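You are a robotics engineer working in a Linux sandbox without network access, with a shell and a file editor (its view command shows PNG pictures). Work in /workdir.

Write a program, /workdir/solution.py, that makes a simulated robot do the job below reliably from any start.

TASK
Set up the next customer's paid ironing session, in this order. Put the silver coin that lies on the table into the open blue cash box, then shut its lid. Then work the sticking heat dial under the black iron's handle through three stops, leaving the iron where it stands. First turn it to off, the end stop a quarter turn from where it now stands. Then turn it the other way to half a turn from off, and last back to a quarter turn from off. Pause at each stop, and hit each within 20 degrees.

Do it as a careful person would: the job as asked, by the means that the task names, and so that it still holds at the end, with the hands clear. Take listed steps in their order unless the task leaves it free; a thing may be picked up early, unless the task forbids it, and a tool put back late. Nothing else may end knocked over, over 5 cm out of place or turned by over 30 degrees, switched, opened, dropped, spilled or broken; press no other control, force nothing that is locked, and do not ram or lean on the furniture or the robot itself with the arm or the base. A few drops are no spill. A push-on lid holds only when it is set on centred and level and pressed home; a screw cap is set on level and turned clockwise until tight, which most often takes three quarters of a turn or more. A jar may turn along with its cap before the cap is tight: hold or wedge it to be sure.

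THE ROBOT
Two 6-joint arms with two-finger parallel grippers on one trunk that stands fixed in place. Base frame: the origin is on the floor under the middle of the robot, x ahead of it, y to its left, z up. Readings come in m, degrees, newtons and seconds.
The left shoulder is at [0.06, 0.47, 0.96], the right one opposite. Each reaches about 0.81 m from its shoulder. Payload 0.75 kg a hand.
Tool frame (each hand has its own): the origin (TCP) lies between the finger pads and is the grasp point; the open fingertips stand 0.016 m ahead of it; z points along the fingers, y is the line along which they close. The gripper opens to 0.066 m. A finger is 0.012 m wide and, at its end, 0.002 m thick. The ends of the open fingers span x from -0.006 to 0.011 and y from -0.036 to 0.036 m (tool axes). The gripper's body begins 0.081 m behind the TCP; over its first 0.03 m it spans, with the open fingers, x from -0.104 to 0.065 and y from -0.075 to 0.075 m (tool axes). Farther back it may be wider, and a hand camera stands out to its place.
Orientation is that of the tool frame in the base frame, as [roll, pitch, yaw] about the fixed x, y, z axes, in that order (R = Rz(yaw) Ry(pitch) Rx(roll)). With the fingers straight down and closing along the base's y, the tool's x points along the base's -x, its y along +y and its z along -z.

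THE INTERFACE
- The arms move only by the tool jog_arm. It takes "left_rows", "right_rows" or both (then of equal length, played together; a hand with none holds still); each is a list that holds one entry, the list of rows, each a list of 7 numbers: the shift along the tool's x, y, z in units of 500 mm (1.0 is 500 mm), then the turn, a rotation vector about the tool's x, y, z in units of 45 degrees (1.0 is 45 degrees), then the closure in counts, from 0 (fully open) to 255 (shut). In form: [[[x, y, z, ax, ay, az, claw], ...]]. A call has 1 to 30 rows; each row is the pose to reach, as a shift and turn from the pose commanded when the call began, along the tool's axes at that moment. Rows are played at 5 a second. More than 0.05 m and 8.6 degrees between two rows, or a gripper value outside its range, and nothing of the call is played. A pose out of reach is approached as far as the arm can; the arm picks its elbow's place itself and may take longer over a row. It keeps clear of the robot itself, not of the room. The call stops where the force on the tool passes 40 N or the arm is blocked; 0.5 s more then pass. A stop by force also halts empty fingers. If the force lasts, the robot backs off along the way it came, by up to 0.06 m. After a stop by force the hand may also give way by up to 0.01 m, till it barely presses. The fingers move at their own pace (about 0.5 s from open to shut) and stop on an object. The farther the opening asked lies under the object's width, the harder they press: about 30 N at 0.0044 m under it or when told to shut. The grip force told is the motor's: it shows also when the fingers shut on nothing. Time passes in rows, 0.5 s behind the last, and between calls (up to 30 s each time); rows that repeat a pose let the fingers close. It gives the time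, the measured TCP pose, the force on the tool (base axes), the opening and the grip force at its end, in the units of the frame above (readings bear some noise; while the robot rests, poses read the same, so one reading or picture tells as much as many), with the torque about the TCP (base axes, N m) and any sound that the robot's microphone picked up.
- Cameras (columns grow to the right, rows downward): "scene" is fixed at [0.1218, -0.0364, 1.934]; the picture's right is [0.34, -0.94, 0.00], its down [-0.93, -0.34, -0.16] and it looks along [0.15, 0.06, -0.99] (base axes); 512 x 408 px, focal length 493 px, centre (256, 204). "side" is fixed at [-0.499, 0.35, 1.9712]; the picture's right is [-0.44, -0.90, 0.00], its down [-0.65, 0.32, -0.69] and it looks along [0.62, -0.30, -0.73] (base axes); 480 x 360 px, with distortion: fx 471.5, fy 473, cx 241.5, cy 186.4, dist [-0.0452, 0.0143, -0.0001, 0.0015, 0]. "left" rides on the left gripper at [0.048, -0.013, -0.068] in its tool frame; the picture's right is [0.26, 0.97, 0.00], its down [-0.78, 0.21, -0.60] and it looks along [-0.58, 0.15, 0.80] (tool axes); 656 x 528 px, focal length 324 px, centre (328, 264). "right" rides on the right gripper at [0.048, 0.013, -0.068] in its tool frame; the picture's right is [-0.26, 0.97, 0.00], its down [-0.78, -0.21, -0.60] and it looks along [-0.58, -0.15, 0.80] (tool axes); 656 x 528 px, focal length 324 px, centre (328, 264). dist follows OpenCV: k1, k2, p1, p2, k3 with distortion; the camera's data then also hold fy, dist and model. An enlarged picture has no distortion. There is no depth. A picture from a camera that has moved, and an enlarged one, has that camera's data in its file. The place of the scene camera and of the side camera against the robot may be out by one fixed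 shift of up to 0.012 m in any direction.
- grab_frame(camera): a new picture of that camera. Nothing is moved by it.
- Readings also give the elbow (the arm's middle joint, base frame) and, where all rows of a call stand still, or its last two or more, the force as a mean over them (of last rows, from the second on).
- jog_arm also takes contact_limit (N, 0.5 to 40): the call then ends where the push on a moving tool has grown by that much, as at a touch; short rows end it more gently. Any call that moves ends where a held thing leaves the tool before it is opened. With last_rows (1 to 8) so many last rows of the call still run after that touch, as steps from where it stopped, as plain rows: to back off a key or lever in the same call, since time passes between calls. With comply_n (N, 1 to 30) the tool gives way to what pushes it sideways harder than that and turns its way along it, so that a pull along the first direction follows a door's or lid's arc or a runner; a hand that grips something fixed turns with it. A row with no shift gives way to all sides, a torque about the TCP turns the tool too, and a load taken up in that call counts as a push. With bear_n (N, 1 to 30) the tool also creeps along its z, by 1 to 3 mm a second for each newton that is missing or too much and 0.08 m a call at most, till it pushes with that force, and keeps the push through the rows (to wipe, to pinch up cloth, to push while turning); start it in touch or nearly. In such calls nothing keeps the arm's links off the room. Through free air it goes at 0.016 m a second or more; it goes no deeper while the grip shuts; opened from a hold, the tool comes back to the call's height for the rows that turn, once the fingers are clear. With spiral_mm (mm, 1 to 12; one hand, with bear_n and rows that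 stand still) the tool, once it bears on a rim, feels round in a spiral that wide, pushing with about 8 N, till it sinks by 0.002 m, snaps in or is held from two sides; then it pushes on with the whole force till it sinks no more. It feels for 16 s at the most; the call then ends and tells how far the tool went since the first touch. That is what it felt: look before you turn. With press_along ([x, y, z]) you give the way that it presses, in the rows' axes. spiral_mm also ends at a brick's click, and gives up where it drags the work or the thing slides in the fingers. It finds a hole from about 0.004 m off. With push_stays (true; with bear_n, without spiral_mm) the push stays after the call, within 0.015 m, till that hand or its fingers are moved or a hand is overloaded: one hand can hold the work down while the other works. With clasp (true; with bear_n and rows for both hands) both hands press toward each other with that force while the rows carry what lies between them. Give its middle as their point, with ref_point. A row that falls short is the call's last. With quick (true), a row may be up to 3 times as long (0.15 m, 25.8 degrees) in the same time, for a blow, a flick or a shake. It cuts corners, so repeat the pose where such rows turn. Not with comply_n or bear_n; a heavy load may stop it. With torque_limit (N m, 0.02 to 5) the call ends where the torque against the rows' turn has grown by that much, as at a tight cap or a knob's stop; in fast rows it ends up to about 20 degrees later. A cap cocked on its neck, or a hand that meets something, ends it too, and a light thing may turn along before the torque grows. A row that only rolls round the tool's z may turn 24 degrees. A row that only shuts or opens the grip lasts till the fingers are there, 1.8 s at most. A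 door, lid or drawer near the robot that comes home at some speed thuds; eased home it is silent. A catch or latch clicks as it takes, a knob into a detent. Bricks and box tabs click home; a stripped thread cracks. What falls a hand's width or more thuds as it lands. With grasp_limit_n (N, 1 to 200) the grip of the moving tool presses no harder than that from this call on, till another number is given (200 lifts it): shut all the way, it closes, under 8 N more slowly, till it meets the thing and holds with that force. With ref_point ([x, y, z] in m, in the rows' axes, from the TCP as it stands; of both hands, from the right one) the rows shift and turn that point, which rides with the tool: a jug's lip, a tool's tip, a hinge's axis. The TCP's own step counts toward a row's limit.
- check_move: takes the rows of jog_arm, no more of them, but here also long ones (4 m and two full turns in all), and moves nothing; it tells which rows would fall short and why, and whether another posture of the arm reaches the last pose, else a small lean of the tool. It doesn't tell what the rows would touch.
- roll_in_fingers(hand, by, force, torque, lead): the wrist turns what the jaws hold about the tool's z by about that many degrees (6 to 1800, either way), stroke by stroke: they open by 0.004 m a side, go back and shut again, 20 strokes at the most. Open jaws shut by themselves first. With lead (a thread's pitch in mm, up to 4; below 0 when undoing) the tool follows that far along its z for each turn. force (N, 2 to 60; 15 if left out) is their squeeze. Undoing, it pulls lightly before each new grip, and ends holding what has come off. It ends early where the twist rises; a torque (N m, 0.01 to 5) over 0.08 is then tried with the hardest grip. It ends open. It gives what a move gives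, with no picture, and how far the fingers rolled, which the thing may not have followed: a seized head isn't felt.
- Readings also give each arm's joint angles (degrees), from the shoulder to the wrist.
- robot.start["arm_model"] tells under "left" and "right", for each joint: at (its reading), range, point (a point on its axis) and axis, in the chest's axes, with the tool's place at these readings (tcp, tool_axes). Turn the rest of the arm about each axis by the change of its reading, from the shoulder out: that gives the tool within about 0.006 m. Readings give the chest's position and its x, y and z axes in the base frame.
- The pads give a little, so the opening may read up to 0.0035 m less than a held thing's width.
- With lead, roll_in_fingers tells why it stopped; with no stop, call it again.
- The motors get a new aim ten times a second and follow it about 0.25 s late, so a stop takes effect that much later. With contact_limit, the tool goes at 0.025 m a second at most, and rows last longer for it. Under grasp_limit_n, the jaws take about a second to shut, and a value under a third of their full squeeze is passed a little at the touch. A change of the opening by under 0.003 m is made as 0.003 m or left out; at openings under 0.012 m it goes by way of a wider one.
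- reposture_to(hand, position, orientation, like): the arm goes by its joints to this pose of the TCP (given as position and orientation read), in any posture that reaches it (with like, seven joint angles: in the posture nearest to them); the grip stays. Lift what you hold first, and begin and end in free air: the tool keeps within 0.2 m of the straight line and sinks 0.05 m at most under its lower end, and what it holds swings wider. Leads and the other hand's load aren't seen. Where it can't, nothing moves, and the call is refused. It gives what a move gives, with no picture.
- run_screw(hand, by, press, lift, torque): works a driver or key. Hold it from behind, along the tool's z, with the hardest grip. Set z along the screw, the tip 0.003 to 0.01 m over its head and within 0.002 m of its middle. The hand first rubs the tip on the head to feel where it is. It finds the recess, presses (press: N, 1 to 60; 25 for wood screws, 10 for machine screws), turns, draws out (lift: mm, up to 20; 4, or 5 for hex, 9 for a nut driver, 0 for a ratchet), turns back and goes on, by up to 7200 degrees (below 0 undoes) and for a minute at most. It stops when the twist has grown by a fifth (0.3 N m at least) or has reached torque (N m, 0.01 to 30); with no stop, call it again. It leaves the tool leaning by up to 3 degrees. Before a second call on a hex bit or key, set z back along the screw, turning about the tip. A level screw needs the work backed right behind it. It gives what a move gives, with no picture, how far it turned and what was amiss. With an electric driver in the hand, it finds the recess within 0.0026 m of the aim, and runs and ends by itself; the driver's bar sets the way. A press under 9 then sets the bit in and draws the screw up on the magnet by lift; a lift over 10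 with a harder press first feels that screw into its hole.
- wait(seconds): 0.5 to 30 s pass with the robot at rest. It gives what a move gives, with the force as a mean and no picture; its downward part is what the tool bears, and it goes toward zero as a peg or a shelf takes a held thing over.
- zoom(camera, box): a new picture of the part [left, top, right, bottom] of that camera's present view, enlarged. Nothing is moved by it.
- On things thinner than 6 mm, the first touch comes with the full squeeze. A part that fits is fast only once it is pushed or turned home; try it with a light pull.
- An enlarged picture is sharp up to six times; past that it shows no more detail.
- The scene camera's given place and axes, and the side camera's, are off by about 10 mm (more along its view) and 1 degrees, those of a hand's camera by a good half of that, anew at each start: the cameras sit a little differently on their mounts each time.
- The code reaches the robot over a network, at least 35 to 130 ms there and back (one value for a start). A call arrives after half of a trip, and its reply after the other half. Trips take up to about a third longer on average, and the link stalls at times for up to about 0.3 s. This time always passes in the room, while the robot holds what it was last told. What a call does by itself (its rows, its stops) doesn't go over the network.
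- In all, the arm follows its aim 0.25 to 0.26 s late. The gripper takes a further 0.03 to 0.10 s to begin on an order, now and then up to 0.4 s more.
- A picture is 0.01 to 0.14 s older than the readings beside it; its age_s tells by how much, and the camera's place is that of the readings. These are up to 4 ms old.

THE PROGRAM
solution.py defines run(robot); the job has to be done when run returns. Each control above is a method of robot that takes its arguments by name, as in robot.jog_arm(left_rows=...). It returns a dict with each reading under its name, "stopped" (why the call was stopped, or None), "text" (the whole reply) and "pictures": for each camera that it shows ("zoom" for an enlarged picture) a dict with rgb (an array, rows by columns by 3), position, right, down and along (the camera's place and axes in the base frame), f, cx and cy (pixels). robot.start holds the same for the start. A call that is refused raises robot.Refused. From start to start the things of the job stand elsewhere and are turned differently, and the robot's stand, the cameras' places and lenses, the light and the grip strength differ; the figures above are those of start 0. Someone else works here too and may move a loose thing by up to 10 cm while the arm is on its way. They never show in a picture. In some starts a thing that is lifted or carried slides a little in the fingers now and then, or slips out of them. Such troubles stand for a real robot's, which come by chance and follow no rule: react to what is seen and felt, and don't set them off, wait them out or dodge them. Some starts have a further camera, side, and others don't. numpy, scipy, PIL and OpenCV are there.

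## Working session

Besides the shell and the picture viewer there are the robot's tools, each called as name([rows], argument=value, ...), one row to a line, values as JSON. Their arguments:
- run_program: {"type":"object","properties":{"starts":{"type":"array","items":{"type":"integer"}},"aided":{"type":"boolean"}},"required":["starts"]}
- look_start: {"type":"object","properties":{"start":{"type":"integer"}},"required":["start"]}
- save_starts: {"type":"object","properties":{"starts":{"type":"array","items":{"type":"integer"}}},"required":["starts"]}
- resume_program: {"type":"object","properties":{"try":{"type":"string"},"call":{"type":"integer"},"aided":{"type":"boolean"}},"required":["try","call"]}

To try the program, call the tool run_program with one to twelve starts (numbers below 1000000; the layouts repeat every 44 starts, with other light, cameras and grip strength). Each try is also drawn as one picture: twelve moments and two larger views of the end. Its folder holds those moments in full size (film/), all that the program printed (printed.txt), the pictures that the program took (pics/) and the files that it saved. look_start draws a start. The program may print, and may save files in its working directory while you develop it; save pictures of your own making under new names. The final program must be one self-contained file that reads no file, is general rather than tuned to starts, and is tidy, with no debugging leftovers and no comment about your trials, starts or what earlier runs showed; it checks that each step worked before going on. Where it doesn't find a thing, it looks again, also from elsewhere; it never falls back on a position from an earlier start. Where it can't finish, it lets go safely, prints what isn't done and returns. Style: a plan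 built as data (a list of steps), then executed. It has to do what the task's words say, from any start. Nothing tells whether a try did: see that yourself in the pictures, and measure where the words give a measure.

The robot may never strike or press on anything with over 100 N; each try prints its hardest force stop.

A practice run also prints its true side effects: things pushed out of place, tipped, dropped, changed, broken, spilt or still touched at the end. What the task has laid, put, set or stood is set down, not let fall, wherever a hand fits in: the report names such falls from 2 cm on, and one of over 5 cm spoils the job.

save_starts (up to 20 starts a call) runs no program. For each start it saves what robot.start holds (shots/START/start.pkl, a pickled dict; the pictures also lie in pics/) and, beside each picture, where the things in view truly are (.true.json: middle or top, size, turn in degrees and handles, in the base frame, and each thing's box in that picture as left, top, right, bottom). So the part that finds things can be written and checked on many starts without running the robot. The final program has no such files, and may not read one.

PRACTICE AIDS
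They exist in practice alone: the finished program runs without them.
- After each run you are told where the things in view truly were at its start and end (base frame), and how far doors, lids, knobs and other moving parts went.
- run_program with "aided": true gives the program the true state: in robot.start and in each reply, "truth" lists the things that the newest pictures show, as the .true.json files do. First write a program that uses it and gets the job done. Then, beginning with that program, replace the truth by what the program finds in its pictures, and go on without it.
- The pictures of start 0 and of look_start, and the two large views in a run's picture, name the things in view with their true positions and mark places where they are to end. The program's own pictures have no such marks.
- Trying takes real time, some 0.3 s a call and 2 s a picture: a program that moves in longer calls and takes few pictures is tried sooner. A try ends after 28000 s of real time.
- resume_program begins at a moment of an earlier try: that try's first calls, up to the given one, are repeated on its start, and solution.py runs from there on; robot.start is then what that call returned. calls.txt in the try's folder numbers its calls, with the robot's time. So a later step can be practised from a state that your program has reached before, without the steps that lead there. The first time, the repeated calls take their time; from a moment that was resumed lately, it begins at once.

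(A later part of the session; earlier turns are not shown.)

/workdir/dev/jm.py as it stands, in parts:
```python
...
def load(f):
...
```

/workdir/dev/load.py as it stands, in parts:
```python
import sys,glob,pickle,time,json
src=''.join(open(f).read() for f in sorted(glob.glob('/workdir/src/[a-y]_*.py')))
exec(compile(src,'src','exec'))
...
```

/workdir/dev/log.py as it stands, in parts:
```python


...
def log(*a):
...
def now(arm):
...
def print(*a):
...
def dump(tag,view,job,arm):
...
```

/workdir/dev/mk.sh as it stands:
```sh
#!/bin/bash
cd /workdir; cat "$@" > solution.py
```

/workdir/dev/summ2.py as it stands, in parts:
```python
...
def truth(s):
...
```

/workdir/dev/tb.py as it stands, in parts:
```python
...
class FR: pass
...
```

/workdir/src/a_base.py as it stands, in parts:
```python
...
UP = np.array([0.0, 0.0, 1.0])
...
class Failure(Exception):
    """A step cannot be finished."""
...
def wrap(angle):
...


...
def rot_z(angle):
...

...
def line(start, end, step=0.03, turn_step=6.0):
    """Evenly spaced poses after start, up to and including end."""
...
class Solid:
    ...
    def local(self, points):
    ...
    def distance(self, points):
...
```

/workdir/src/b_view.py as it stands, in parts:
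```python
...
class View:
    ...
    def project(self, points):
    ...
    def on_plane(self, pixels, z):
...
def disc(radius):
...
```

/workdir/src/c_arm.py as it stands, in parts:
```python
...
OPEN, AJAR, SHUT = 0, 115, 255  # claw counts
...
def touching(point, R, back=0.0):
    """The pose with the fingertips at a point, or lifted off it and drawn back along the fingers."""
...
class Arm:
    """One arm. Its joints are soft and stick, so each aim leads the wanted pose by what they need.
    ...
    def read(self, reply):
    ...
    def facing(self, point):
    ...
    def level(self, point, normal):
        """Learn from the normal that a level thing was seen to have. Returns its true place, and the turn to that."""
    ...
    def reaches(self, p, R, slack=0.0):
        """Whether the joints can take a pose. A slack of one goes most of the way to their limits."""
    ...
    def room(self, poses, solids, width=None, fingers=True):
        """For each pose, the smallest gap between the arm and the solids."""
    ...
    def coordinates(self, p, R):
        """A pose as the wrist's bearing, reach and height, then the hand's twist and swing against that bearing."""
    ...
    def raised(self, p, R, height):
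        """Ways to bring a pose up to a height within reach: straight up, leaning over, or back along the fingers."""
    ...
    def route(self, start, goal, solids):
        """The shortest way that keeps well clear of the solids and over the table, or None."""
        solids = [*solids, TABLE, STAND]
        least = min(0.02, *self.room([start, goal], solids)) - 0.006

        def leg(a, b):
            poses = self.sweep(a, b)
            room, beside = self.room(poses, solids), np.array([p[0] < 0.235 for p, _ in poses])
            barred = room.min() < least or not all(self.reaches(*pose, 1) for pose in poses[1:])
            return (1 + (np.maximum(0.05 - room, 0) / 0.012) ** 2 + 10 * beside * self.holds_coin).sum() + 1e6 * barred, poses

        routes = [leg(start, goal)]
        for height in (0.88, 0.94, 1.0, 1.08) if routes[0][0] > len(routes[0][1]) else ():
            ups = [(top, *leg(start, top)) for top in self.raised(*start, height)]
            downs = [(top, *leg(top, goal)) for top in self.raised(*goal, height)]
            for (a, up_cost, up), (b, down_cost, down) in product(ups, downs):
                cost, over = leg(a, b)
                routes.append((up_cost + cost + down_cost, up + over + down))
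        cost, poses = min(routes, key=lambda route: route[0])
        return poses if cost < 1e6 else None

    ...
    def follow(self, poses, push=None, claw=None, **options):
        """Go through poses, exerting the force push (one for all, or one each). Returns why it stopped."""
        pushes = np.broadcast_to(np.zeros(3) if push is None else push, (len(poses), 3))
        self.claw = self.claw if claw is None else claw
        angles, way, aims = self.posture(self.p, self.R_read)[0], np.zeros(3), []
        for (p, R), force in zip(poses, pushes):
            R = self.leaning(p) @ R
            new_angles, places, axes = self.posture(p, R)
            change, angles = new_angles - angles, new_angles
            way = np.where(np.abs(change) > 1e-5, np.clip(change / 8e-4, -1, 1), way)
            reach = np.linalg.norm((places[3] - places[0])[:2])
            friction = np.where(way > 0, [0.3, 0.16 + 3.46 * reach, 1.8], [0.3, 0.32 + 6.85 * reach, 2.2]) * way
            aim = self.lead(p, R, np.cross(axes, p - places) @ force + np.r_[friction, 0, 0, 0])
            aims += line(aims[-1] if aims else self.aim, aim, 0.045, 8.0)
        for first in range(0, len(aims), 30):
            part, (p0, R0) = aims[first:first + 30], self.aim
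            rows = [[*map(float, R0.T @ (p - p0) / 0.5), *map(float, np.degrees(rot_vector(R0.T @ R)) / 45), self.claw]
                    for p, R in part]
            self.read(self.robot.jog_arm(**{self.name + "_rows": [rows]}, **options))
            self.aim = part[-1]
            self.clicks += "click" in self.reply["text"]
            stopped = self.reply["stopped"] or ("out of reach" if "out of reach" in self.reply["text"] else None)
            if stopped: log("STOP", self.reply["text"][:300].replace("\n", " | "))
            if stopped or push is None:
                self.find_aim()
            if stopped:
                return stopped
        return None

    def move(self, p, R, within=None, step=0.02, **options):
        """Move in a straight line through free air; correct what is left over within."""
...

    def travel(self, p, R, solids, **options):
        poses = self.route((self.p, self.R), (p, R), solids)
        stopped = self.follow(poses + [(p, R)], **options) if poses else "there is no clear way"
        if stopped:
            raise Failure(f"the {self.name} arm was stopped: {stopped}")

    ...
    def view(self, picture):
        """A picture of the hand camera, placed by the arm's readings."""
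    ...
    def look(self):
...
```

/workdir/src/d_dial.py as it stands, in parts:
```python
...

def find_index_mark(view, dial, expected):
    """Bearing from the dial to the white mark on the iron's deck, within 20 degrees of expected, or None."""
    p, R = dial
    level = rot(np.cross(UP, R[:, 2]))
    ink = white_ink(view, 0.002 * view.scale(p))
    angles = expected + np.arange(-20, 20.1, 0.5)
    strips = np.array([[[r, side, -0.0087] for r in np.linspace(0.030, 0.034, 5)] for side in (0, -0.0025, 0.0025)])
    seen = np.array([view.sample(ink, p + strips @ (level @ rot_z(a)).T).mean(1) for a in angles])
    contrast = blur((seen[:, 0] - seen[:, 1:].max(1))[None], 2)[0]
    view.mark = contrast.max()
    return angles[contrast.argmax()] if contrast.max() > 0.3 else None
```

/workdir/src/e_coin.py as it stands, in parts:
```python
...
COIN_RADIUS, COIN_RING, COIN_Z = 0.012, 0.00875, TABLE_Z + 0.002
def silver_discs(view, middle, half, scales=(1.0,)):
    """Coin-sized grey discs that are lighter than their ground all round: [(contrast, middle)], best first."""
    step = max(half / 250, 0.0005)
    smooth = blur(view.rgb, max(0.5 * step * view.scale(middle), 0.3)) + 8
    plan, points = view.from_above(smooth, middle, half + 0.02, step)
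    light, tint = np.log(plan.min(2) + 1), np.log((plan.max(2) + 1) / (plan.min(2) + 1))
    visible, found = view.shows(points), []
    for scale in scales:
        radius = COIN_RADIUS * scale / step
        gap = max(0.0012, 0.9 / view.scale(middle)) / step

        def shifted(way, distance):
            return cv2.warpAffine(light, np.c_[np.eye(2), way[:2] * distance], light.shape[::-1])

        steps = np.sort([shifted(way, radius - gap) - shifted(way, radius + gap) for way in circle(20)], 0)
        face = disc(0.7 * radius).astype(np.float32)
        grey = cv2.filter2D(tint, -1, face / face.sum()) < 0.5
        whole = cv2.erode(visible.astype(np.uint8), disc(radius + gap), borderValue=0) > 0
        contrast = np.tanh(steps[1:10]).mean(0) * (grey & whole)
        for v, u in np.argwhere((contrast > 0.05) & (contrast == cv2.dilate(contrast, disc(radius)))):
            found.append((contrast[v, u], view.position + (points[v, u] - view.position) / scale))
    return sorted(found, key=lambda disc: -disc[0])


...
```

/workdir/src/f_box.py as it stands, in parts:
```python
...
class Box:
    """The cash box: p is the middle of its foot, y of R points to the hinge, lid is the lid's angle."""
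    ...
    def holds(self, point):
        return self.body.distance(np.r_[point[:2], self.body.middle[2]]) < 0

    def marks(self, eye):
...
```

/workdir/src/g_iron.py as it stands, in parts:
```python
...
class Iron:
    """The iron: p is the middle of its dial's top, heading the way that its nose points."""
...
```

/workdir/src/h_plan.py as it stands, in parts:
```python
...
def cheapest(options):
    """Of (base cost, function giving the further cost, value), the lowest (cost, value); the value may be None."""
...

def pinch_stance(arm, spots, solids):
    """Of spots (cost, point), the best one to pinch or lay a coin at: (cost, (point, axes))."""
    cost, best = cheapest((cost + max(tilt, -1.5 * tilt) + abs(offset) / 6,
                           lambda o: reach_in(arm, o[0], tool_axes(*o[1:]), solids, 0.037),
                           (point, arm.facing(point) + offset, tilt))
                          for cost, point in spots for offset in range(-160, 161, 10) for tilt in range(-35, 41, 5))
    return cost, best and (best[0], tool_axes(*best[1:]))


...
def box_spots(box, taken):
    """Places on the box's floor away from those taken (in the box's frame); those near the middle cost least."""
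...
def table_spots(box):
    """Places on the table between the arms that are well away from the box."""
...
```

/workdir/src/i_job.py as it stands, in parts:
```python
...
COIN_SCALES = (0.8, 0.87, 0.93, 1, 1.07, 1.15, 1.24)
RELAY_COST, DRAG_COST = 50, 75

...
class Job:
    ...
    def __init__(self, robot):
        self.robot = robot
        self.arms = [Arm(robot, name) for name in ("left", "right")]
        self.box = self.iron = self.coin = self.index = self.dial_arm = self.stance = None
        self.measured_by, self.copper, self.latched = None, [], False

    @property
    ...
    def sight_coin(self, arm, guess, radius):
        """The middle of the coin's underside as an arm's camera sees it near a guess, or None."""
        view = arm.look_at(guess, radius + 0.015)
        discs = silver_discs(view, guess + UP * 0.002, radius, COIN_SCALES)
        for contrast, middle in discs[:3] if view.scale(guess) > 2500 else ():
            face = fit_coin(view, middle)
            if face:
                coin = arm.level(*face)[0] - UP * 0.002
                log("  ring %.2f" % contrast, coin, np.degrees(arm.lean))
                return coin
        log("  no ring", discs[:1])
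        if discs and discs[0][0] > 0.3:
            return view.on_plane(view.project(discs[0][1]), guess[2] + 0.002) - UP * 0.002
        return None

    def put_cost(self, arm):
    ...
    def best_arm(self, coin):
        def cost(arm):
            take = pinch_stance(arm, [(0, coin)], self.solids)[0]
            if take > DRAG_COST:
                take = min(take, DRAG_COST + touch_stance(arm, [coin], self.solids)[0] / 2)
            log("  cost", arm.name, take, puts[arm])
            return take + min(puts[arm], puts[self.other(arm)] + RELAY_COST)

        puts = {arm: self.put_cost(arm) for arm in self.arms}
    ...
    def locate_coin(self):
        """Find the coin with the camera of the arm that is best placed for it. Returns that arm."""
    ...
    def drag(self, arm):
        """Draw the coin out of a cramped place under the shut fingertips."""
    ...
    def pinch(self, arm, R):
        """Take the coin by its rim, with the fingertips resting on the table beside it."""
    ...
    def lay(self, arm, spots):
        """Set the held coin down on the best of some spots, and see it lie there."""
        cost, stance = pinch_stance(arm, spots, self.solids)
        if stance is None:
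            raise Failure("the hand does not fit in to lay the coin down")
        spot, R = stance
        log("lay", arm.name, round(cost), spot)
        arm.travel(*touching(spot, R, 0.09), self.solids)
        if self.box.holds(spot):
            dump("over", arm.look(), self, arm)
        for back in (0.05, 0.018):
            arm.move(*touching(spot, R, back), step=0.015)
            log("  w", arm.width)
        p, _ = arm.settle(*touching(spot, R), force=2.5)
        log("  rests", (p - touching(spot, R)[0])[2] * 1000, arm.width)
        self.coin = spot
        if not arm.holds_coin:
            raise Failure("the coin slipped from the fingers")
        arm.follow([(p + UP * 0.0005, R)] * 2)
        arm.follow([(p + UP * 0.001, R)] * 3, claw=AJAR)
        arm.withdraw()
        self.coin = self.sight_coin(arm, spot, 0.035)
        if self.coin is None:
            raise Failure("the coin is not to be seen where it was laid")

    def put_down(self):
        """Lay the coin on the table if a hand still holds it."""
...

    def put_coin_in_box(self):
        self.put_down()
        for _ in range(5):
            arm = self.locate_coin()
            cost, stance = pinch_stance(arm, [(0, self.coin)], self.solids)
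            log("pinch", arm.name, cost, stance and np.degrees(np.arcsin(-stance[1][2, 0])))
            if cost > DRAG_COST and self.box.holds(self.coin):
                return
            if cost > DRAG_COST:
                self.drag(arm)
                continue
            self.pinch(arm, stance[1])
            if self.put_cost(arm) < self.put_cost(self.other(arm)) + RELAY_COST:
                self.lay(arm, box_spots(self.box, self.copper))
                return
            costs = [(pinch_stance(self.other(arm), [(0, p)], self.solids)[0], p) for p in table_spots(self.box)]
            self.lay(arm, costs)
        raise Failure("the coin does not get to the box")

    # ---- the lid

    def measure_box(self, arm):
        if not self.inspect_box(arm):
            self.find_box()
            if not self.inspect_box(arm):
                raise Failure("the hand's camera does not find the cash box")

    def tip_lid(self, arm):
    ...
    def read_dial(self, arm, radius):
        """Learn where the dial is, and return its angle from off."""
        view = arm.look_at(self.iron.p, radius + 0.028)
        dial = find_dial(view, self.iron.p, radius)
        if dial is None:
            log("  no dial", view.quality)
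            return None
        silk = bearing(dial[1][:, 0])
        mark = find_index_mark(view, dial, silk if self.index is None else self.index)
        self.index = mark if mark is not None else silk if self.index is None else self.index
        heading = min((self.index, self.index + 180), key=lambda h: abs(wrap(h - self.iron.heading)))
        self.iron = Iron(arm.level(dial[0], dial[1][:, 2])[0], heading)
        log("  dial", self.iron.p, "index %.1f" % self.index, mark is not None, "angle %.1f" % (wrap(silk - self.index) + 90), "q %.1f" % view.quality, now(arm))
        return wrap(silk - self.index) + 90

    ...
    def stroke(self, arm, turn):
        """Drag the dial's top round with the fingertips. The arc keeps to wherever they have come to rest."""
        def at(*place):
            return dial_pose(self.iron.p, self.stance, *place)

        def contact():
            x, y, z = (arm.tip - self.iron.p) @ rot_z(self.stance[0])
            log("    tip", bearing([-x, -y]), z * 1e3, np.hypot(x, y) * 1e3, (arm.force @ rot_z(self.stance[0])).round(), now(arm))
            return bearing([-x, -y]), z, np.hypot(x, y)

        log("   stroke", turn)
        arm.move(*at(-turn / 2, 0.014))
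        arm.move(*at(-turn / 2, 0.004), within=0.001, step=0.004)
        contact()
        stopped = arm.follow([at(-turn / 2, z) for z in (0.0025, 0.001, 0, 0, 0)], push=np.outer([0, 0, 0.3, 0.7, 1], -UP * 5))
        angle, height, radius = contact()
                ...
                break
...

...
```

```bash
cd /workdir && python - <<'E'
import re
def sub(f,a,b,n=1):
    s=open(f).read(); assert s.count(a)>=1,(f,a); open(f,'w').write(s.replace(a,b) if n==0 else s.replace(a,b,n))
# dial: no index mark
s=open('src/d_dial.py').read(); s=s[:s.index('def find_index_mark')]; open('src/d_dial.py','w').write(s)
J='src/i_job.py'
sub(J,'''        mark = find_index_mark(view, dial, silk if self.index is None else self.index)
        self.index = mark if mark is not None else silk if self.index is None else self.index
        heading = min((self.index, self.index + 180), key=lambda h: abs(wrap(h - self.iron.heading)))
        self.iron = Iron(arm.level(dial[0], dial[1][:, 2])[0], heading)
        log("  dial", self.iron.p, "index %.1f" % self.index, mark is not None, "angle %.1f" % (wrap(silk - self.index) + 90), "q %.1f" % view.quality, now(arm))
''','''        if not self.dial_touched:
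            self.index = silk
        askew = wrap(2 * (self.index - self.iron.heading)) / 2
        if abs(askew) > 25:
            return None
        self.iron = Iron(arm.level(dial[0], dial[1][:, 2])[0], self.iron.heading + askew)
        log("  dial", self.iron.p, "index %.1f" % self.index, "angle %.1f" % (wrap(silk - self.index) + 90), "q %.1f" % view.quality, now(arm))
''')
sub(J,'''        log("   stroke", turn)
''','''        log("   stroke", turn)
        self.dial_touched = True
''')
sub(J,'''        self.measured_by, self.copper, self.latched = None, [], False
''','''        self.measured_by, self.copper, self.latched, self.dial_touched = None, [], False, False
        self.handicap = dict.fromkeys(self.arms, 0)  # grows each time that an arm cannot take the coin to the box
''')
sub(J,'RELAY_COST, DRAG_COST = 50, 75','RELAY_COST, DRAG_COST, HANDICAP = 50, 75, 60')
sub(J,'''        for contrast, middle in discs[:3] if view.scale(guess) > 2500 else ():
''','''        for contrast, middle in discs[:3]:
''')
sub(J,'''        if discs and discs[0][0] > 0.3:
            return view.on_plane(view.project(discs[0][1]), guess[2] + 0.002) - UP * 0.002
        return None
''','''        plain = [view.on_plane(view.project(middle), guess[2] + 0.002) - UP * 0.002 for contrast, middle in discs if contrast > 0.33]
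        return min(plain, key=lambda coin: np.linalg.norm(coin - guess), default=None)
''')
sub(J,'''            return take + min(puts[arm], puts[self.other(arm)] + RELAY_COST)
''','''            return min(take, 300) + min(puts[arm], puts[self.other(arm)] + RELAY_COST, 300) + self.handicap[arm]
''')
s=open(J).read()
a=s.index('    def put_coin_in_box'); b=s.index('    # ---- the lid')
s=s[:a]+'''    def put_coin_in_box(self):
        self.put_down()
        for _ in range(5):
            arm = self.locate_coin()
            other = self.other(arm)
            if self.box.holds(self.coin):
                return
            cost, stance = pinch_stance(arm, [(0, self.coin)], self.solids)
            log("pinch", arm.name, cost, stance and np.degrees(np.arcsin(-stance[1][2, 0])))
            if cost > DRAG_COST + self.handicap[arm]:
                self.handicap[arm] += HANDICAP
                self.drag(arm)
                continue
            self.pinch(arm, stance[1])
            if self.put_cost(arm) < self.put_cost(other) + RELAY_COST + self.handicap[other]:
                self.lay(arm, box_spots(self.box, self.copper))
                self.measure_box(arm)
                if self.box.holds(self.coin):
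                    return
            else:
                self.lay(arm, [(pinch_stance(other, [(0, p)], self.solids)[0], p) for p in table_spots(self.box)])
                self.handicap[arm] += HANDICAP
        raise Failure("the coin does not get to the box")

'''+s[b:]
open(J,'w').write(s)
sub(J,'''        arm.travel(*touching(spot, R, 0.09), self.solids)
        if self.box.holds(spot):
            dump("over", arm.look(), self, arm)
        for back in (0.05, 0.018):
            arm.move(*touching(spot, R, back), step=0.015)
            log("  w", arm.width)
''','''        above, near = touching(spot, R, 0.08), touching(spot, R, 0.018)
        arm.travel(*above, self.solids, onward=line(above, near, 0.013))
''')
sub('src/f_box.py','''        return self.body.distance(np.r_[point[:2], self.body.middle[2]]) < 0
''','''        return (np.abs(self.body.local(point)) < [*self.HALF - 0.004, 0.04]).all() and point[2] < self.body.middle[2]
''')
A='src/c_arm.py'
sub(A,'''    def travel(self, p, R, solids, **options):
        poses = self.route((self.p, self.R), (p, R), solids)
        stopped = self.follow(poses + [(p, R)], **options) if poses else "there is no clear way"
''','''    def travel(self, p, R, solids, onward=(), **options):
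        """Go to a pose round the solids, and from there through the onward poses without a halt."""
        poses = self.route((self.p, self.R), (p, R), solids)
        stopped = self.follow([*poses, *(onward or [(p, R)])], **options) if poses else "there is no clear way"
''')
sub(A,'''        """The shortest way that keeps well clear of the solids and over the table, or None."""
''','''        """The shortest way that keeps well clear of the solids, or None. A coin is carried low and over the table."""
''')
sub(A,'''            room, beside = self.room(poses, solids), np.array([p[0] < 0.235 for p, _ in poses])
            barred = room.min() < least or not all(self.reaches(*pose, 1) for pose in poses[1:])
            return (1 + (np.maximum(0.05 - room, 0) / 0.012) ** 2 + 10 * beside * self.holds_coin).sum() + 1e6 * barred, poses
''','''            room, (x, _, z) = self.room(poses, solids), np.transpose([p for p, _ in poses])
            barred = room.min() < least or not all(self.reaches(*pose, 1) for pose in poses[1:])
            risk = (10 * (x < 0.235) + np.maximum(z - 0.86, 0) / 0.015) * self.holds_coin
            return (1 + (np.maximum(0.05 - room, 0) / 0.012) ** 2 + risk).sum() + 1e6 * barred, poses
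''')
sub(A,'''        for height in (0.88, 0.94, 1.0, 1.08) if''','''        for height in (0.875, 0.91, 0.95, 1.0, 1.04, 1.09) if''')
sub(A,'''        for first in range(0, len(aims), 30):
            part, (p0, R0) = aims[first:first + 30], self.aim
''','''        for end in range(len(aims) % 30 or 30, len(aims) + 1, 30):
            part, (p0, R0) = aims[max(end - 30, 0):end], self.aim
''')
sub('src/e_coin.py','''            found.append((contrast[v, u], view.position + (points[v, u] - view.position) / scale))
    return sorted(found, key=lambda disc: -disc[0])
''','''            found.append((contrast[v, u], points[v, u], scale))
    kept = []
    for contrast, point, scale in sorted(found, key=lambda disc: -disc[0]):
        if all(np.linalg.norm(point - other) > COIN_RADIUS for _, other, _ in kept[:20]):
            kept.append((contrast, point, scale))
    return [(contrast, view.position + (point - view.position) / scale) for contrast, point, scale in kept[:20]]
''')
E
cat > dev/tp.py <<'E'
from tb import *
r=FR(); r.start=pickle.load(open('/workdir/shots/1/start.pkl','rb')); arms=[Arm(r,'left'),Arm(r,'right')]
def world(s):
    T=truth(s); return Box(np.array([*T['cash box']['centre'][:2],0.78]),rot_z(T['cash box']['yaw']),105),np.array([*T['coin']['centre'][:2],.78])
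if __name__=='__main__':
  for s in [int(k) for k in sys.argv[1:]] or range(1,44):
    box,C=world(s); t=time.time(); o=''
    for a in arms:
        c,st=pinch_stance(a,[(0,C)],box.solids); c2,st2=pinch_stance(a,box_spots(box,[]),box.solids)
        o+=' %s %.0f+%.0f'%(a.name[0].upper(),c,c2)
        if st2:
            if not st or c>75: c,st=pinch_stance(a,[(0,p) for p in table_spots(box)],box.solids)
            a.claw=SHUT; a.width=0.023; t=time.time()
            P=a.route(touching(*st,0.05),touching(*st2,0.08),box.solids)
            if P is None: o+=' NOROUTE'; continue
            z=np.array([p[2] for p,_ in P]); over=np.array([box.body.distance(np.r_[p[:2],0.8])<0 for p,_ in P])
            o+=' [n%d z%.3f over%d room%.0f x%.2f %.1fs]'%(len(P),z.max(),over.sum(),a.room(P,box.solids).min()*1e3,min(p[0] for p,_ in P),time.time()-t)
    print(s,o)
E
cd dev && python tp.py
```

```text
1  L inf+26 [n37 z1.040 over15 room20 x0.29 0.3s] R 106+inf
2  L 41+20 [n11 z0.880 over5 room20 x0.35 0.2s] R 0+75 [n12 z0.877 over5 room22 x0.37 0.2s]
3  L 12+36 [n42 z1.040 over18 room22 x0.34 0.3s] R 31+inf
4  L 1+17 [n14 z0.880 over4 room20 x0.31 0.2s] R 0+inf
5  L 23+11 [n12 z0.880 over7 room26 x0.43 0.2s] R 34+inf
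6  L 115+13 [n13 z0.880 over7 room27 x0.29 0.2s] R 0+inf
7  L 28+15 [n26 z1.000 over11 room29 x0.28 0.2s] R 0+inf
8  L 26+21 [n38 z1.040 over16 room20 x0.29 0.3s] R 31+inf
9  L 37+13 [n13 z0.880 over7 room20 x0.36 0.2s] R 10+inf
10  L 54+23 [n28 z0.880 over16 room20 x0.33 0.3s] R 9+114 [n11 z0.875 over5 room18 x0.36 0.2s]
11  L 35+24 [n16 z0.880 over7 room16 x0.34 0.2s] R 0+inf
12  L 28+34 [n43 z0.950 over26 room17 x0.30 0.4s] R 27+inf
13  L 38+29 [n24 z0.880 over11 room15 x0.33 0.3s] R 0+104 [n14 z0.875 over5 room16 x0.34 0.2s]
14  L inf+32 [n29 z0.880 over16 room22 x0.28 0.4s] R 0+63 [n19 z0.950 over7 room29 x0.34 0.2s]
15  L 12+16 [n16 z0.880 over4 room21 x0.34 0.3s] R 0+inf
16  L 31+12 [n13 z0.880 over7 room27 x0.40 0.2s] R 30+inf
17  L inf+29 [n37 z1.040 over13 room19 x0.28 0.3s] R 12+inf
18  L 24+32 [n29 z0.880 over17 room25 x0.37 0.4s] R 4+138 [n15 z0.910 over7 room36 x0.37 0.2s]
19  L 16+14 [n13 z0.880 over6 room27 x0.35 0.2s] R 24+inf
20  L 42+18 [n29 z1.040 over16 room32 x0.32 0.2s] R 24+inf
21  L 0+19 [n11 z0.880 over5 room27 x0.35 0.2s] R 29+inf
22  L 70+34 [n57 z0.910 over33 room23 x0.24 0.6s] R 50+inf
23  L 3+14 [n12 z0.880 over5 room28 x0.41 0.2s] R 20+inf
24  L 101+26 [n33 z1.040 over13 room18 x0.28 0.2s] R 80+inf
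25  L 5+22 [n15 z0.880 over6 room28 x0.28 0.2s] R 0+inf
26  L 92+14 [n25 z1.000 over11 room42 x0.28 0.2s] R 50+inf
27  L 30+14 [n19 z0.880 over8 room24 x0.39 0.3s] R 0+inf
28  L 30+17 [n13 z0.880 over5 room22 x0.41 0.2s] R 10+inf
29  L 10+25 [n18 z0.880 over9 room26 x0.36 0.3s] R 5+inf
30  L 35+27 [n20 z0.880 over8 room19 x0.38 0.3s] R 0+inf
31  L 6+29 [n28 z0.880 over14 room27 x0.32 0.4s] R 9+inf
32  L 2+36 [n44 z1.040 over21 room23 x0.35 0.3s] R 33+inf
33  L 123+26 [n18 z0.880 over8 room27 x0.29 0.3s] R 21+114 [n10 z0.875 over6 room19 x0.41 0.2s]
34  L inf+14 [n21 z0.950 over9 room16 x0.27 0.2s] R 0+inf
35  L inf+34 [n12 z0.880 over7 room26 x0.29 0.2s] R inf+inf
36  L 61+12 [n17 z0.880 over7 room18 x0.36 0.3s] R 0+inf
37  L 73+13 [n18 z0.910 over7 room45 x0.29 0.2s] R 0+94 [n15 z0.875 over6 room17 x0.31 0.3s]
38  L 0+35 [n25 z1.000 over12 room31 x0.32 0.2s] R 2+inf
39  L 20+14 [n11 z0.880 over5 room27 x0.37 0.2s] R 1+141 [n14 z0.910 over7 room36 x0.35 0.2s]Traceback (most recent call last):
  File "/workdir/dev/tp.py", line 14, in <module>
    P=a.route(touching(*st,0.05),touching(*st2,0.08),box.solids)
              ~~~~~~~~^^^^^^^^^^
TypeError: Value after * must be an iterable, not NoneType
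```

```bash
cd /workdir && cat > dev/ed.py <<'E'
def sub(f,a,b):
    f='/workdir/src/'+f; s=open(f).read(); assert s.count(a)==1,(f,s.count(a),a); open(f,'w').write(s.replace(a,b))
A,H,J='c_arm.py','h_plan.py','i_job.py'
E
cd dev && python - <<'E'
from ed import *
sub(A,'''            room, (x, _, z) = self.room(poses, solids), np.transpose([p for p, _ in poses])
            barred = room.min() < least or not all(self.reaches(*pose, 1) for pose in poses[1:])
            risk = (10 * (x < 0.235) + np.maximum(z - 0.86, 0) / 0.015) * self.holds_coin
''','''            room, (x, _, z) = self.room(poses, solids), np.transpose([p for p, _ in poses])
            barred = room.min() < least or not all(self.reaches(*pose, 1) for pose in poses[1:])
            risk = (10 * (x < 0.235) + np.maximum(z - 0.84, 0) / 0.012) * self.holds_coin
''')
sub(A,'''        routes = [leg(start, goal)]
        for height in (0.875, 0.91, 0.95, 1.0, 1.04, 1.09) if routes[0][0] > len(routes[0][1]) else ():
            ups = [(top, *leg(start, top)) for top in self.raised(*start, height)]
            downs = [(top, *leg(top, goal)) for top in self.raised(*goal, height)]
            for (a, up_cost, up), (b, down_cost, down) in product(ups, downs):
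                cost, over = leg(a, b)
                routes.append((up_cost + cost + down_cost, up + over + down))
''','''        routes, beginnings = [leg(start, goal)], [(start, 0, [])]
        if self.holds_coin:
            turned = start[0], rot_z(self.facing(start[0]) - self.facing(goal[0])) @ goal[1]
            beginnings.append((turned, *leg(start, turned)))
        for height in (0.875, 0.91, 0.95, 1.0, 1.04, 1.09) if routes[0][0] > len(routes[0][1]) else ():
            downs = [(top, *leg(top, goal)) for top in self.raised(*goal, height)]
            for low, first_cost, first in beginnings:
                ups = [(top, *leg(low, top)) for top in self.raised(*low, height)]
                for (a, up_cost, up), (b, down_cost, down) in product(ups, downs):
                    cost, over = leg(a, b)
                    routes.append((first_cost + up_cost + cost + down_cost, first + up + over + down))
''')
sub(H,'''def pinch_stance(arm, spots, solids):
    """Of spots (cost, point), the best one to pinch or lay a coin at: (cost, (point, axes))."""
    cost, best = cheapest((cost + max(tilt, -1.5 * tilt) + abs(offset) / 6,''','''def pinch_stance(arm, spots, solids, twist=0.0):
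    """Of spots (cost, point), the best one to pinch or lay a coin at with about a twist: (cost, (point, axes))."""
    cost, best = cheapest((cost + max(tilt, -1.5 * tilt) + abs(offset - twist) / 6,''')
sub(J,'''        cost, stance = pinch_stance(arm, spots, self.solids)
        if stance is None:''','''        cost, stance = pinch_stance(arm, spots, self.solids, arm.coordinates(arm.p, arm.R)[3])
        if stance is None:''')
E
python - <<'E'
s=open('tp.py').read()
s=s.replace("            a.claw=SHUT;","            if not st: continue\n            _,st2=pinch_stance(a,box_spots(box,[]),box.solids,a.coordinates(*touching(*st))[3])\n            a.claw=SHUT;")
s=s.replace("        if st2:\n","        if st2 and c2<76:\n")
open('tp.py','w').write(s)
E
python tp.py
```

```text
1  L inf+26 [n42 z1.040 over11 room22 x0.28 0.4s] R 106+inf
2  L 41+20 [n11 z0.880 over5 room20 x0.35 0.3s] R 0+75 [n12 z0.877 over5 room22 x0.37 0.3s]
3  L 12+36 [n55 z1.040 over13 room28 x0.34 0.4s] R 31+inf
4  L 1+17 [n14 z0.880 over4 room20 x0.31 0.4s] R 0+inf
5  L 23+11 [n12 z0.880 over7 room26 x0.43 0.3s] R 34+inf
6  L 115+13 [n13 z0.880 over7 room27 x0.29 0.3s] R 0+inf
7  L 28+15 [n26 z1.000 over11 room29 x0.28 0.4s] R 0+inf
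8  L 26+21 [n38 z1.040 over16 room20 x0.29 0.4s] R 31+inf
9  L 37+13 [n13 z0.880 over7 room20 x0.36 0.3s] R 10+inf
10  L 54+23 [n28 z0.880 over16 room20 x0.33 0.5s] R 9+114
11  L 35+24 [n16 z0.880 over7 room16 x0.34 0.4s] R 0+inf
12  L 28+34 [n47 z1.000 over12 room17 x0.30 0.5s] R 27+inf
13  L 38+29 [n24 z0.880 over11 room15 x0.33 0.5s] R 0+104
14  L inf+32 [n29 z0.880 over16 room22 x0.28 0.5s] R 0+63 [n19 z0.950 over7 room29 x0.34 0.3s]
15  L 12+16 [n16 z0.880 over4 room21 x0.34 0.5s] R 0+inf
16  L 31+12 [n13 z0.880 over7 room27 x0.40 0.3s] R 30+inf
17  L inf+29 [n44 z1.040 over11 room22 x0.26 0.4s] R 12+inf
18  L 24+32 [n29 z0.880 over17 room25 x0.37 0.5s] R 4+138
19  L 16+14 [n13 z0.880 over6 room27 x0.35 0.3s] R 24+inf
20  L 42+18 [n26 z1.040 over14 room30 x0.32 0.3s] R 24+inf
21  L 0+19 [n11 z0.880 over5 room27 x0.35 0.3s] R 29+inf
22  L 70+34 [n23 z0.910 over13 room15 x0.24 0.4s] R 50+inf
23  L 3+14 [n9 z0.880 over4 room15 x0.42 0.3s] R 20+inf
24  L 101+26 [n39 z1.040 over11 room21 x0.25 0.4s] R 80+inf
25  L 5+22 [n12 z0.880 over5 room16 x0.30 0.4s] R 0+inf
26  L 92+14 [n22 z0.880 over7 room15 x0.27 0.4s] R 50+inf
27  L 30+14 [n19 z0.880 over8 room24 x0.39 0.4s] R 0+inf
28  L 30+17 [n13 z0.880 over5 room22 x0.41 0.3s] R 10+inf
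29  L 10+25 [n18 z0.880 over9 room26 x0.36 0.4s] R 5+inf
30  L 35+27 [n20 z0.880 over8 room19 x0.38 0.4s] R 0+inf
31  L 6+29 [n11 z0.880 over5 room27 x0.32 0.3s] R 9+inf
32  L 2+36 [n56 z1.040 over13 room26 x0.35 0.4s] R 33+inf
33  L 123+26 [n27 z0.880 over5 room28 x0.29 0.4s] R 21+114
34  L inf+14 [n18 z0.910 over8 room16 x0.27 0.4s] R 0+inf
35  L inf+34 [n12 z0.880 over7 room26 x0.29 0.3s] R inf+inf
36  L 61+12 [n17 z0.880 over7 room16 x0.36 0.4s] R 0+inf
37  L 73+13 [n16 z0.880 over7 room17 x0.29 0.4s] R 0+94
38  L 0+35 [n33 z1.000 over12 room31 x0.32 0.3s] R 2+inf
39  L 20+14 [n11 z0.880 over5 room27 x0.37 0.3s] R 1+141
40  L inf+33 R 39+63 [n36 z1.040 over11 room19 x0.33 0.4s]
41  L 36+25 [n18 z0.880 over7 room17 x0.31 0.4s] R 0+inf
42  L 34+19 [n14 z0.880 over6 room21 x0.36 0.3s] R 0+inf
43  L 36+13 [n13 z0.880 over5 room20 x0.33 0.3s] R 0+119
```

```bash
cd /workdir && dev/mk.sh src/[a-i]_*.py dev/log.py && python -c "
import ast;ast.parse(open('solution.py').read())" && python -m pyflakes solution.py 2>/dev/null | head; grep -n "find_index_mark" solution.py
```

```text
(no output)
```

run_program(starts=[1,24,26,34,35,5,7,9,11,15,16,19], aided=true)

```text
start 1: the program ran to its end; ended at 307 s after 179 calls; force stops 0; side effects: none; picture: runs/030_start1/film.png
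truly, at the start (base frame, m): coin middle [0.46, 0.048, 0.781], turned -97.0 degrees; cash box middle [0.367, 0.246, 0.806], turned 159.0 degrees; cash box lid middle [0.321, 0.124, 0.914], turned to 105.0 degrees (shut 0.0, open 105.0); iron's heat dial middle [0.586, -0.211, 0.832], turned to 90.0 degrees (shut 0.0, open 270.0); coin middle [0.419, 0.221, 0.785], turned 169.0 degrees
truly, at the end (base frame, m): coin middle [0.367, 0.247, 0.785], turned -64.0 degrees; cash box middle [0.367, 0.246, 0.806], turned 159.0 degrees; cash box lid middle [0.368, 0.248, 0.856], turned to -0.0 degrees (shut 0.0, open 105.0); iron's heat dial middle [0.586, -0.211, 0.832], turned to 86.3 degrees (shut 0.0, open 270.0)
truly, parts that move: cash box lid turns from 0 (shut) to 105 (open) degrees: 105 at the start, -0 to 105 on the way, -0 at the end; iron's heat dial turns from 0 (shut) to 270 (open) degrees: 90 at the start, -0 to 178.3 on the way, 86.3 at the end
Done.

start 24: the program ran to its end; ended at 314 s after 159 calls; force stops 0; side effects: none; picture: runs/030_start24/film.png
truly, at the start (base frame, m): coin middle [0.302, 0.08, 0.781], turned 27.0 degrees; cash box middle [0.38, 0.258, 0.806], turned 168.0 degrees; cash box lid middle [0.353, 0.131, 0.914], turned to 105.0 degrees (shut 0.0, open 105.0); iron's heat dial middle [0.606, -0.266, 0.832], turned to 90.0 degrees (shut 0.0, open 270.0); coin middle [0.435, 0.241, 0.785], turned 177.0 degrees
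truly, at the end (base frame, m): coin middle [0.382, 0.258, 0.785], turned 145.0 degrees; cash box middle [0.38, 0.258, 0.806], turned 168.0 degrees; cash box lid middle [0.38, 0.26, 0.856], turned to -0.0 degrees (shut 0.0, open 105.0); iron's heat dial middle [0.607, -0.266, 0.832], turned to 85.2 degrees (shut 0.0, open 270.0)
truly, parts that move: cash box lid turns from 0 (shut) to 105 (open) degrees: 105 at the start, -0 to 105 on the way, -0 at the end; iron's heat dial turns from 0 (shut) to 270 (open) degrees: 90 at the start, -0 to 176.5 on the way, 85.2 at the end
Trying to put the coin into the cash box: no hand fits in at the coin.
Done.

start 26: the program ran to its end; ended at 331 s after 184 calls; force stops 0; side effects: none; picture: runs/030_start26/film.png
truly, at the start (base frame, m): coin middle [0.292, 0.035, 0.781], turned 87.0 degrees; cash box middle [0.399, 0.224, 0.806], turned 95.0 degrees; cash box lid middle [0.27, 0.212, 0.914], turned to 105.0 degrees (shut 0.0, open 105.0); iron's heat dial middle [0.545, -0.135, 0.832], turned to 90.0 degrees (shut 0.0, open 270.0); coin middle [0.399, 0.166, 0.785], turned 104.0 degrees
truly, at the end (base frame, m): coin middle [0.394, 0.22, 0.785], turned 115.0 degrees; cash box middle [0.399, 0.224, 0.806], turned 95.0 degrees; cash box lid middle [0.401, 0.224, 0.856], turned to -0.0 degrees (shut 0.0, open 105.0); iron's heat dial middle [0.545, -0.135, 0.832], turned to 83.4 degrees (shut 0.0, open 270.0)
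truly, parts that move: cash box lid turns from 0 (shut) to 105 (open) degrees: 105 at the start, -0 to 105 on the way, -0 at the end; iron's heat dial turns from 0 (shut) to 270 (open) degrees: 90 at the start, -0 to 178.9 on the way, 83.4 at the end
Trying to put the coin into the cash box: no hand fits in at the coin.
Trying to put the coin into the cash box: the coin is not where it was.
Done.

start 34: the program ran to its end; ended at 360 s after 204 calls; force stops 0; side effects: none; picture: runs/030_start34/film.png
truly, at the start (base frame, m): coin middle [0.418, -0.183, 0.781], turned -174.0 degrees; cash box middle [0.412, 0.159, 0.806], turned 83.0 degrees; cash box lid middle [0.283, 0.174, 0.914], turned to 105.0 degrees (shut 0.0, open 105.0); iron's heat dial middle [0.571, -0.268, 0.832], turned to 90.0 degrees (shut 0.0, open 270.0); coin middle [0.4, 0.103, 0.785], turned 93.0 degrees
truly, at the end (base frame, m): coin middle [0.404, 0.154, 0.785], turned -109.0 degrees; cash box middle [0.412, 0.159, 0.806], turned 83.0 degrees; cash box lid middle [0.414, 0.159, 0.856], turned to -0.0 degrees (shut 0.0, open 105.0); iron's heat dial middle [0.571, -0.268, 0.832], turned to 85.2 degrees (shut 0.0, open 270.0)
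truly, parts that move: cash box lid turns from 0 (shut) to 105 (open) degrees: 105 at the start, -0 to 105 on the way, -0 at the end; iron's heat dial turns from 0 (shut) to 270 (open) degrees: 90 at the start, -0 to 178 on the way, 85.2 at the end
Trying to put the coin into the cash box: no hand fits in at the coin.
Trying to put the coin into the cash box: the coin is not where it was.
Done.

start 35: the program ran to its end; ended at 320 s after 173 calls; force stops 0; side effects: none; picture: runs/030_start35/film.png
truly, at the start (base frame, m): coin middle [0.474, 0.088, 0.781], turned -170.0 degrees; cash box middle [0.338, 0.23, 0.806], turned -105.0 degrees; cash box lid middle [0.464, 0.197, 0.914], turned to 105.0 degrees (shut 0.0, open 105.0); iron's heat dial middle [0.628, -0.166, 0.832], turned to 90.0 degrees (shut 0.0, open 270.0); coin middle [0.358, 0.284, 0.785], turned -96.0 degrees
truly, at the end (base frame, m): coin middle [0.33, 0.232, 0.785], turned -150.0 degrees; cash box middle [0.338, 0.23, 0.806], turned -105.0 degrees; cash box lid middle [0.336, 0.231, 0.856], turned to -0.0 degrees (shut 0.0, open 105.0); iron's heat dial middle [0.628, -0.166, 0.832], turned to 91.6 degrees (shut 0.0, open 270.0)
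truly, parts that move: cash box lid turns from 0 (shut) to 105 (open) degrees: 105 at the start, -0 to 105 on the way, -0 at the end; iron's heat dial turns from 0 (shut) to 270 (open) degrees: 90 at the start, -0 to 185.1 on the way, 91.6 at the end
Done.

start 5: the program ran to its end; ended at 224 s after 143 calls; force stops 0; side effects: none; picture: runs/030_start5/film.png
truly, at the start (base frame, m): coin middle [0.465, 0.068, 0.781], turned 45.0 degrees; cash box middle [0.431, 0.288, 0.806], turned 91.0 degrees; cash box lid middle [0.301, 0.286, 0.914], turned to 105.0 degrees (shut 0.0, open 105.0); iron's heat dial middle [0.586, -0.183, 0.832], turned to 90.0 degrees (shut 0.0, open 270.0); coin middle [0.427, 0.231, 0.785], turned 100.0 degrees
truly, at the end (base frame, m): coin middle [0.441, 0.294, 0.785], turned 92.0 degrees; cash box middle [0.431, 0.288, 0.806], turned 91.0 degrees; cash box lid middle [0.433, 0.288, 0.856], turned to -0.0 degrees (shut 0.0, open 105.0); iron's heat dial middle [0.595, -0.182, 0.832], turned to 86.8 degrees (shut 0.0, open 270.0)
truly, parts that move: cash box lid turns from 0 (shut) to 105 (open) degrees: 105 at the start, -0 to 105 on the way, -0 at the end; iron's heat dial turns from 0 (shut) to 270 (open) degrees: 90 at the start, -0 to 182 on the way, 86.8 at the end
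Trying to put the coin into the cash box: the coin is not where it was.
Done.

start 7: the program ran to its end; ended at 232 s after 141 calls; force stops 0; side effects: none; picture: runs/030_start7/film.png
truly, at the start (base frame, m): coin middle [0.342, -0.102, 0.781], turned -6.0 degrees; cash box middle [0.421, 0.273, 0.806], turned 107.0 degrees; cash box lid middle [0.296, 0.236, 0.914], turned to 105.0 degrees (shut 0.0, open 105.0); iron's heat dial middle [0.625, -0.262, 0.832], turned to 90.0 degrees (shut 0.0, open 270.0); coin middle [0.433, 0.216, 0.785], turned 116.0 degrees
truly, at the end (base frame, m): coin middle [0.416, 0.278, 0.785], turned 27.0 degrees; cash box middle [0.421, 0.273, 0.806], turned 107.0 degrees; cash box lid middle [0.423, 0.274, 0.856], turned to -0.0 degrees (shut 0.0, open 105.0); iron's heat dial middle [0.626, -0.262, 0.832], turned to 82.5 degrees (shut 0.0, open 270.0)
truly, parts that move: cash box lid turns from 0 (shut) to 105 (open) degrees: 105 at the start, -0 to 105 on the way, -0 at the end; iron's heat dial turns from 0 (shut) to 270 (open) degrees: 90 at the start, -0 to 185.1 on the way, 82.5 at the end
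Done.

start 9: the program ran to its end; ended at 281 s after 171 calls; force stops 0; side effects: none; picture: runs/030_start9/film.png
truly, at the start (base frame, m): coin middle [0.466, -0.04, 0.781], turned 12.0 degrees; cash box middle [0.36, 0.21, 0.806], turned 81.0 degrees; cash box lid middle [0.232, 0.23, 0.914], turned to 105.0 degrees (shut 0.0, open 105.0); iron's heat dial middle [0.62, -0.336, 0.832], turned to 90.0 degrees (shut 0.0, open 270.0); coin middle [0.346, 0.154, 0.785], turned 91.0 degrees
truly, at the end (base frame, m): coin middle [0.358, 0.211, 0.785], turned 73.0 degrees; cash box middle [0.36, 0.21, 0.806], turned 81.0 degrees; cash box lid middle [0.362, 0.21, 0.856], turned to -0.0 degrees (shut 0.0, open 105.0); iron's heat dial middle [0.62, -0.336, 0.832], turned to 83.2 degrees (shut 0.0, open 270.0)
truly, parts that move: cash box lid turns from 0 (shut) to 105 (open) degrees: 105 at the start, -0 to 105 on the way, -0 at the end; iron's heat dial turns from 0 (shut) to 270 (open) degrees: 90 at the start, -0 to 178.6 on the way, 83.2 at the end
Done.

start 11: the program ran to its end; ended at 222 s after 136 calls; force stops 0; side effects: none; picture: runs/030_start11/film.png
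truly, at the start (base frame, m): coin middle [0.423, -0.102, 0.781], turned 159.0 degrees; cash box middle [0.342, 0.256, 0.806], turned -41.0 degrees; cash box lid middle [0.428, 0.354, 0.914], turned to 105.0 degrees (shut 0.0, open 105.0); iron's heat dial middle [0.577, -0.234, 0.832], turned to 90.0 degrees (shut 0.0, open 270.0); coin middle [0.302, 0.298, 0.785], turned -32.0 degrees
truly, at the end (base frame, m): coin middle [0.339, 0.253, 0.785], turned 106.0 degrees; cash box middle [0.342, 0.256, 0.806], turned -41.0 degrees; cash box lid middle [0.34, 0.254, 0.856], turned to -0.0 degrees (shut 0.0, open 105.0); iron's heat dial middle [0.577, -0.234, 0.832], turned to 85.9 degrees (shut 0.0, open 270.0)
truly, parts that move: cash box lid turns from 0 (shut) to 105 (open) degrees: 105 at the start, -0 to 105 on the way, -0 at the end; iron's heat dial turns from 0 (shut) to 270 (open) degrees: 90 at the start, -0 to 180.1 on the way, 85.9 at the end
Done.

start 15: the program ran to its end; ended at 273 s after 153 calls; force stops 0; side effects: coin was dropped, not set down; coin was let fall 7 cm into its place; picture: runs/030_start15/film.png
truly, at the start (base frame, m): coin middle [0.325, -0.065, 0.781], turned -53.0 degrees; cash box middle [0.419, 0.315, 0.806], turned 9.0 degrees; cash box lid middle [0.399, 0.444, 0.914], turned to 105.0 degrees (shut 0.0, open 105.0); iron's heat dial middle [0.631, -0.18, 0.832], turned to 90.0 degrees (shut 0.0, open 270.0); coin middle [0.362, 0.311, 0.785], turned 18.0 degrees
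truly, at the end (base frame, m): coin middle [0.416, 0.311, 0.785], turned -41.0 degrees; cash box middle [0.419, 0.315, 0.806], turned 9.0 degrees; cash box lid middle [0.419, 0.313, 0.856], turned to -0.0 degrees (shut 0.0, open 105.0); iron's heat dial middle [0.635, -0.177, 0.832], turned to 93.3 degrees (shut 0.0, open 270.0)
truly, parts that move: cash box lid turns from 0 (shut) to 105 (open) degrees: 105 at the start, -0 to 105 on the way, -0 at the end; iron's heat dial turns from 0 (shut) to 270 (open) degrees: 90 at the start, -0 to 184.3 on the way, 93.3 at the end
Trying to put the coin into the cash box: the left arm was stopped: stopped in row 19 (left hand): the held thing left the tool; the commanded pose is now the measured one.
Done.

start 16: the program ran to its end; ended at 216 s after 135 calls; force stops 0; side effects: none; picture: runs/030_start16/film.png
truly, at the start (base frame, m): coin middle [0.396, 0.098, 0.781], turned -153.0 degrees; cash box middle [0.418, 0.335, 0.806], turned 100.0 degrees; cash box lid middle [0.29, 0.312, 0.914], turned to 105.0 degrees (shut 0.0, open 105.0); iron's heat dial middle [0.598, -0.317, 0.832], turned to 90.0 degrees (shut 0.0, open 270.0); coin middle [0.423, 0.278, 0.785], turned 109.0 degrees; iron rest middle [0.61, 0.55, 0.793], turned -90.0 degrees
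truly, at the end (base frame, m): coin middle [0.419, 0.339, 0.785], turned -125.0 degrees; cash box middle [0.418, 0.335, 0.806], turned 100.0 degrees; cash box lid middle [0.42, 0.335, 0.856], turned to -0.0 degrees (shut 0.0, open 105.0); iron's heat dial middle [0.601, -0.316, 0.832], turned to 85.5 degrees (shut 0.0, open 270.0)
truly, parts that move: cash box lid turns from 0 (shut) to 105 (open) degrees: 105 at the start, -0 to 105 on the way, -0 at the end; iron's heat dial turns from 0 (shut) to 270 (open) degrees: 90 at the start, -0 to 181.9 on the way, 85.5 at the end
Done.

start 19: the program ran to its end; ended at 215 s after 137 calls; force stops 0; side effects: none; picture: runs/030_start19/film.png
truly, at the start (base frame, m): coin middle [0.453, 0.032, 0.781], turned -160.0 degrees; cash box middle [0.351, 0.252, 0.806], turned 68.0 degrees; cash box lid middle [0.23, 0.3, 0.914], turned to 105.0 degrees (shut 0.0, open 105.0); iron's heat dial middle [0.595, -0.209, 0.832], turned to 90.0 degrees (shut 0.0, open 270.0); coin middle [0.325, 0.201, 0.785], turned 77.0 degrees
truly, at the end (base frame, m): coin middle [0.349, 0.25, 0.785], turned -159.0 degrees; cash box middle [0.351, 0.252, 0.806], turned 68.0 degrees; cash box lid middle [0.353, 0.251, 0.856], turned to -0.0 degrees (shut 0.0, open 105.0); iron's heat dial middle [0.598, -0.208, 0.832], turned to 85.1 degrees (shut 0.0, open 270.0)
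truly, parts that move: cash box lid turns from 0 (shut) to 105 (open) degrees: 105 at the start, -0 to 105 on the way, -0 at the end; iron's heat dial turns from 0 (shut) to 270 (open) degrees: 90 at the start, -0 to 177.4 on the way, 85.1 at the end
Done.
```

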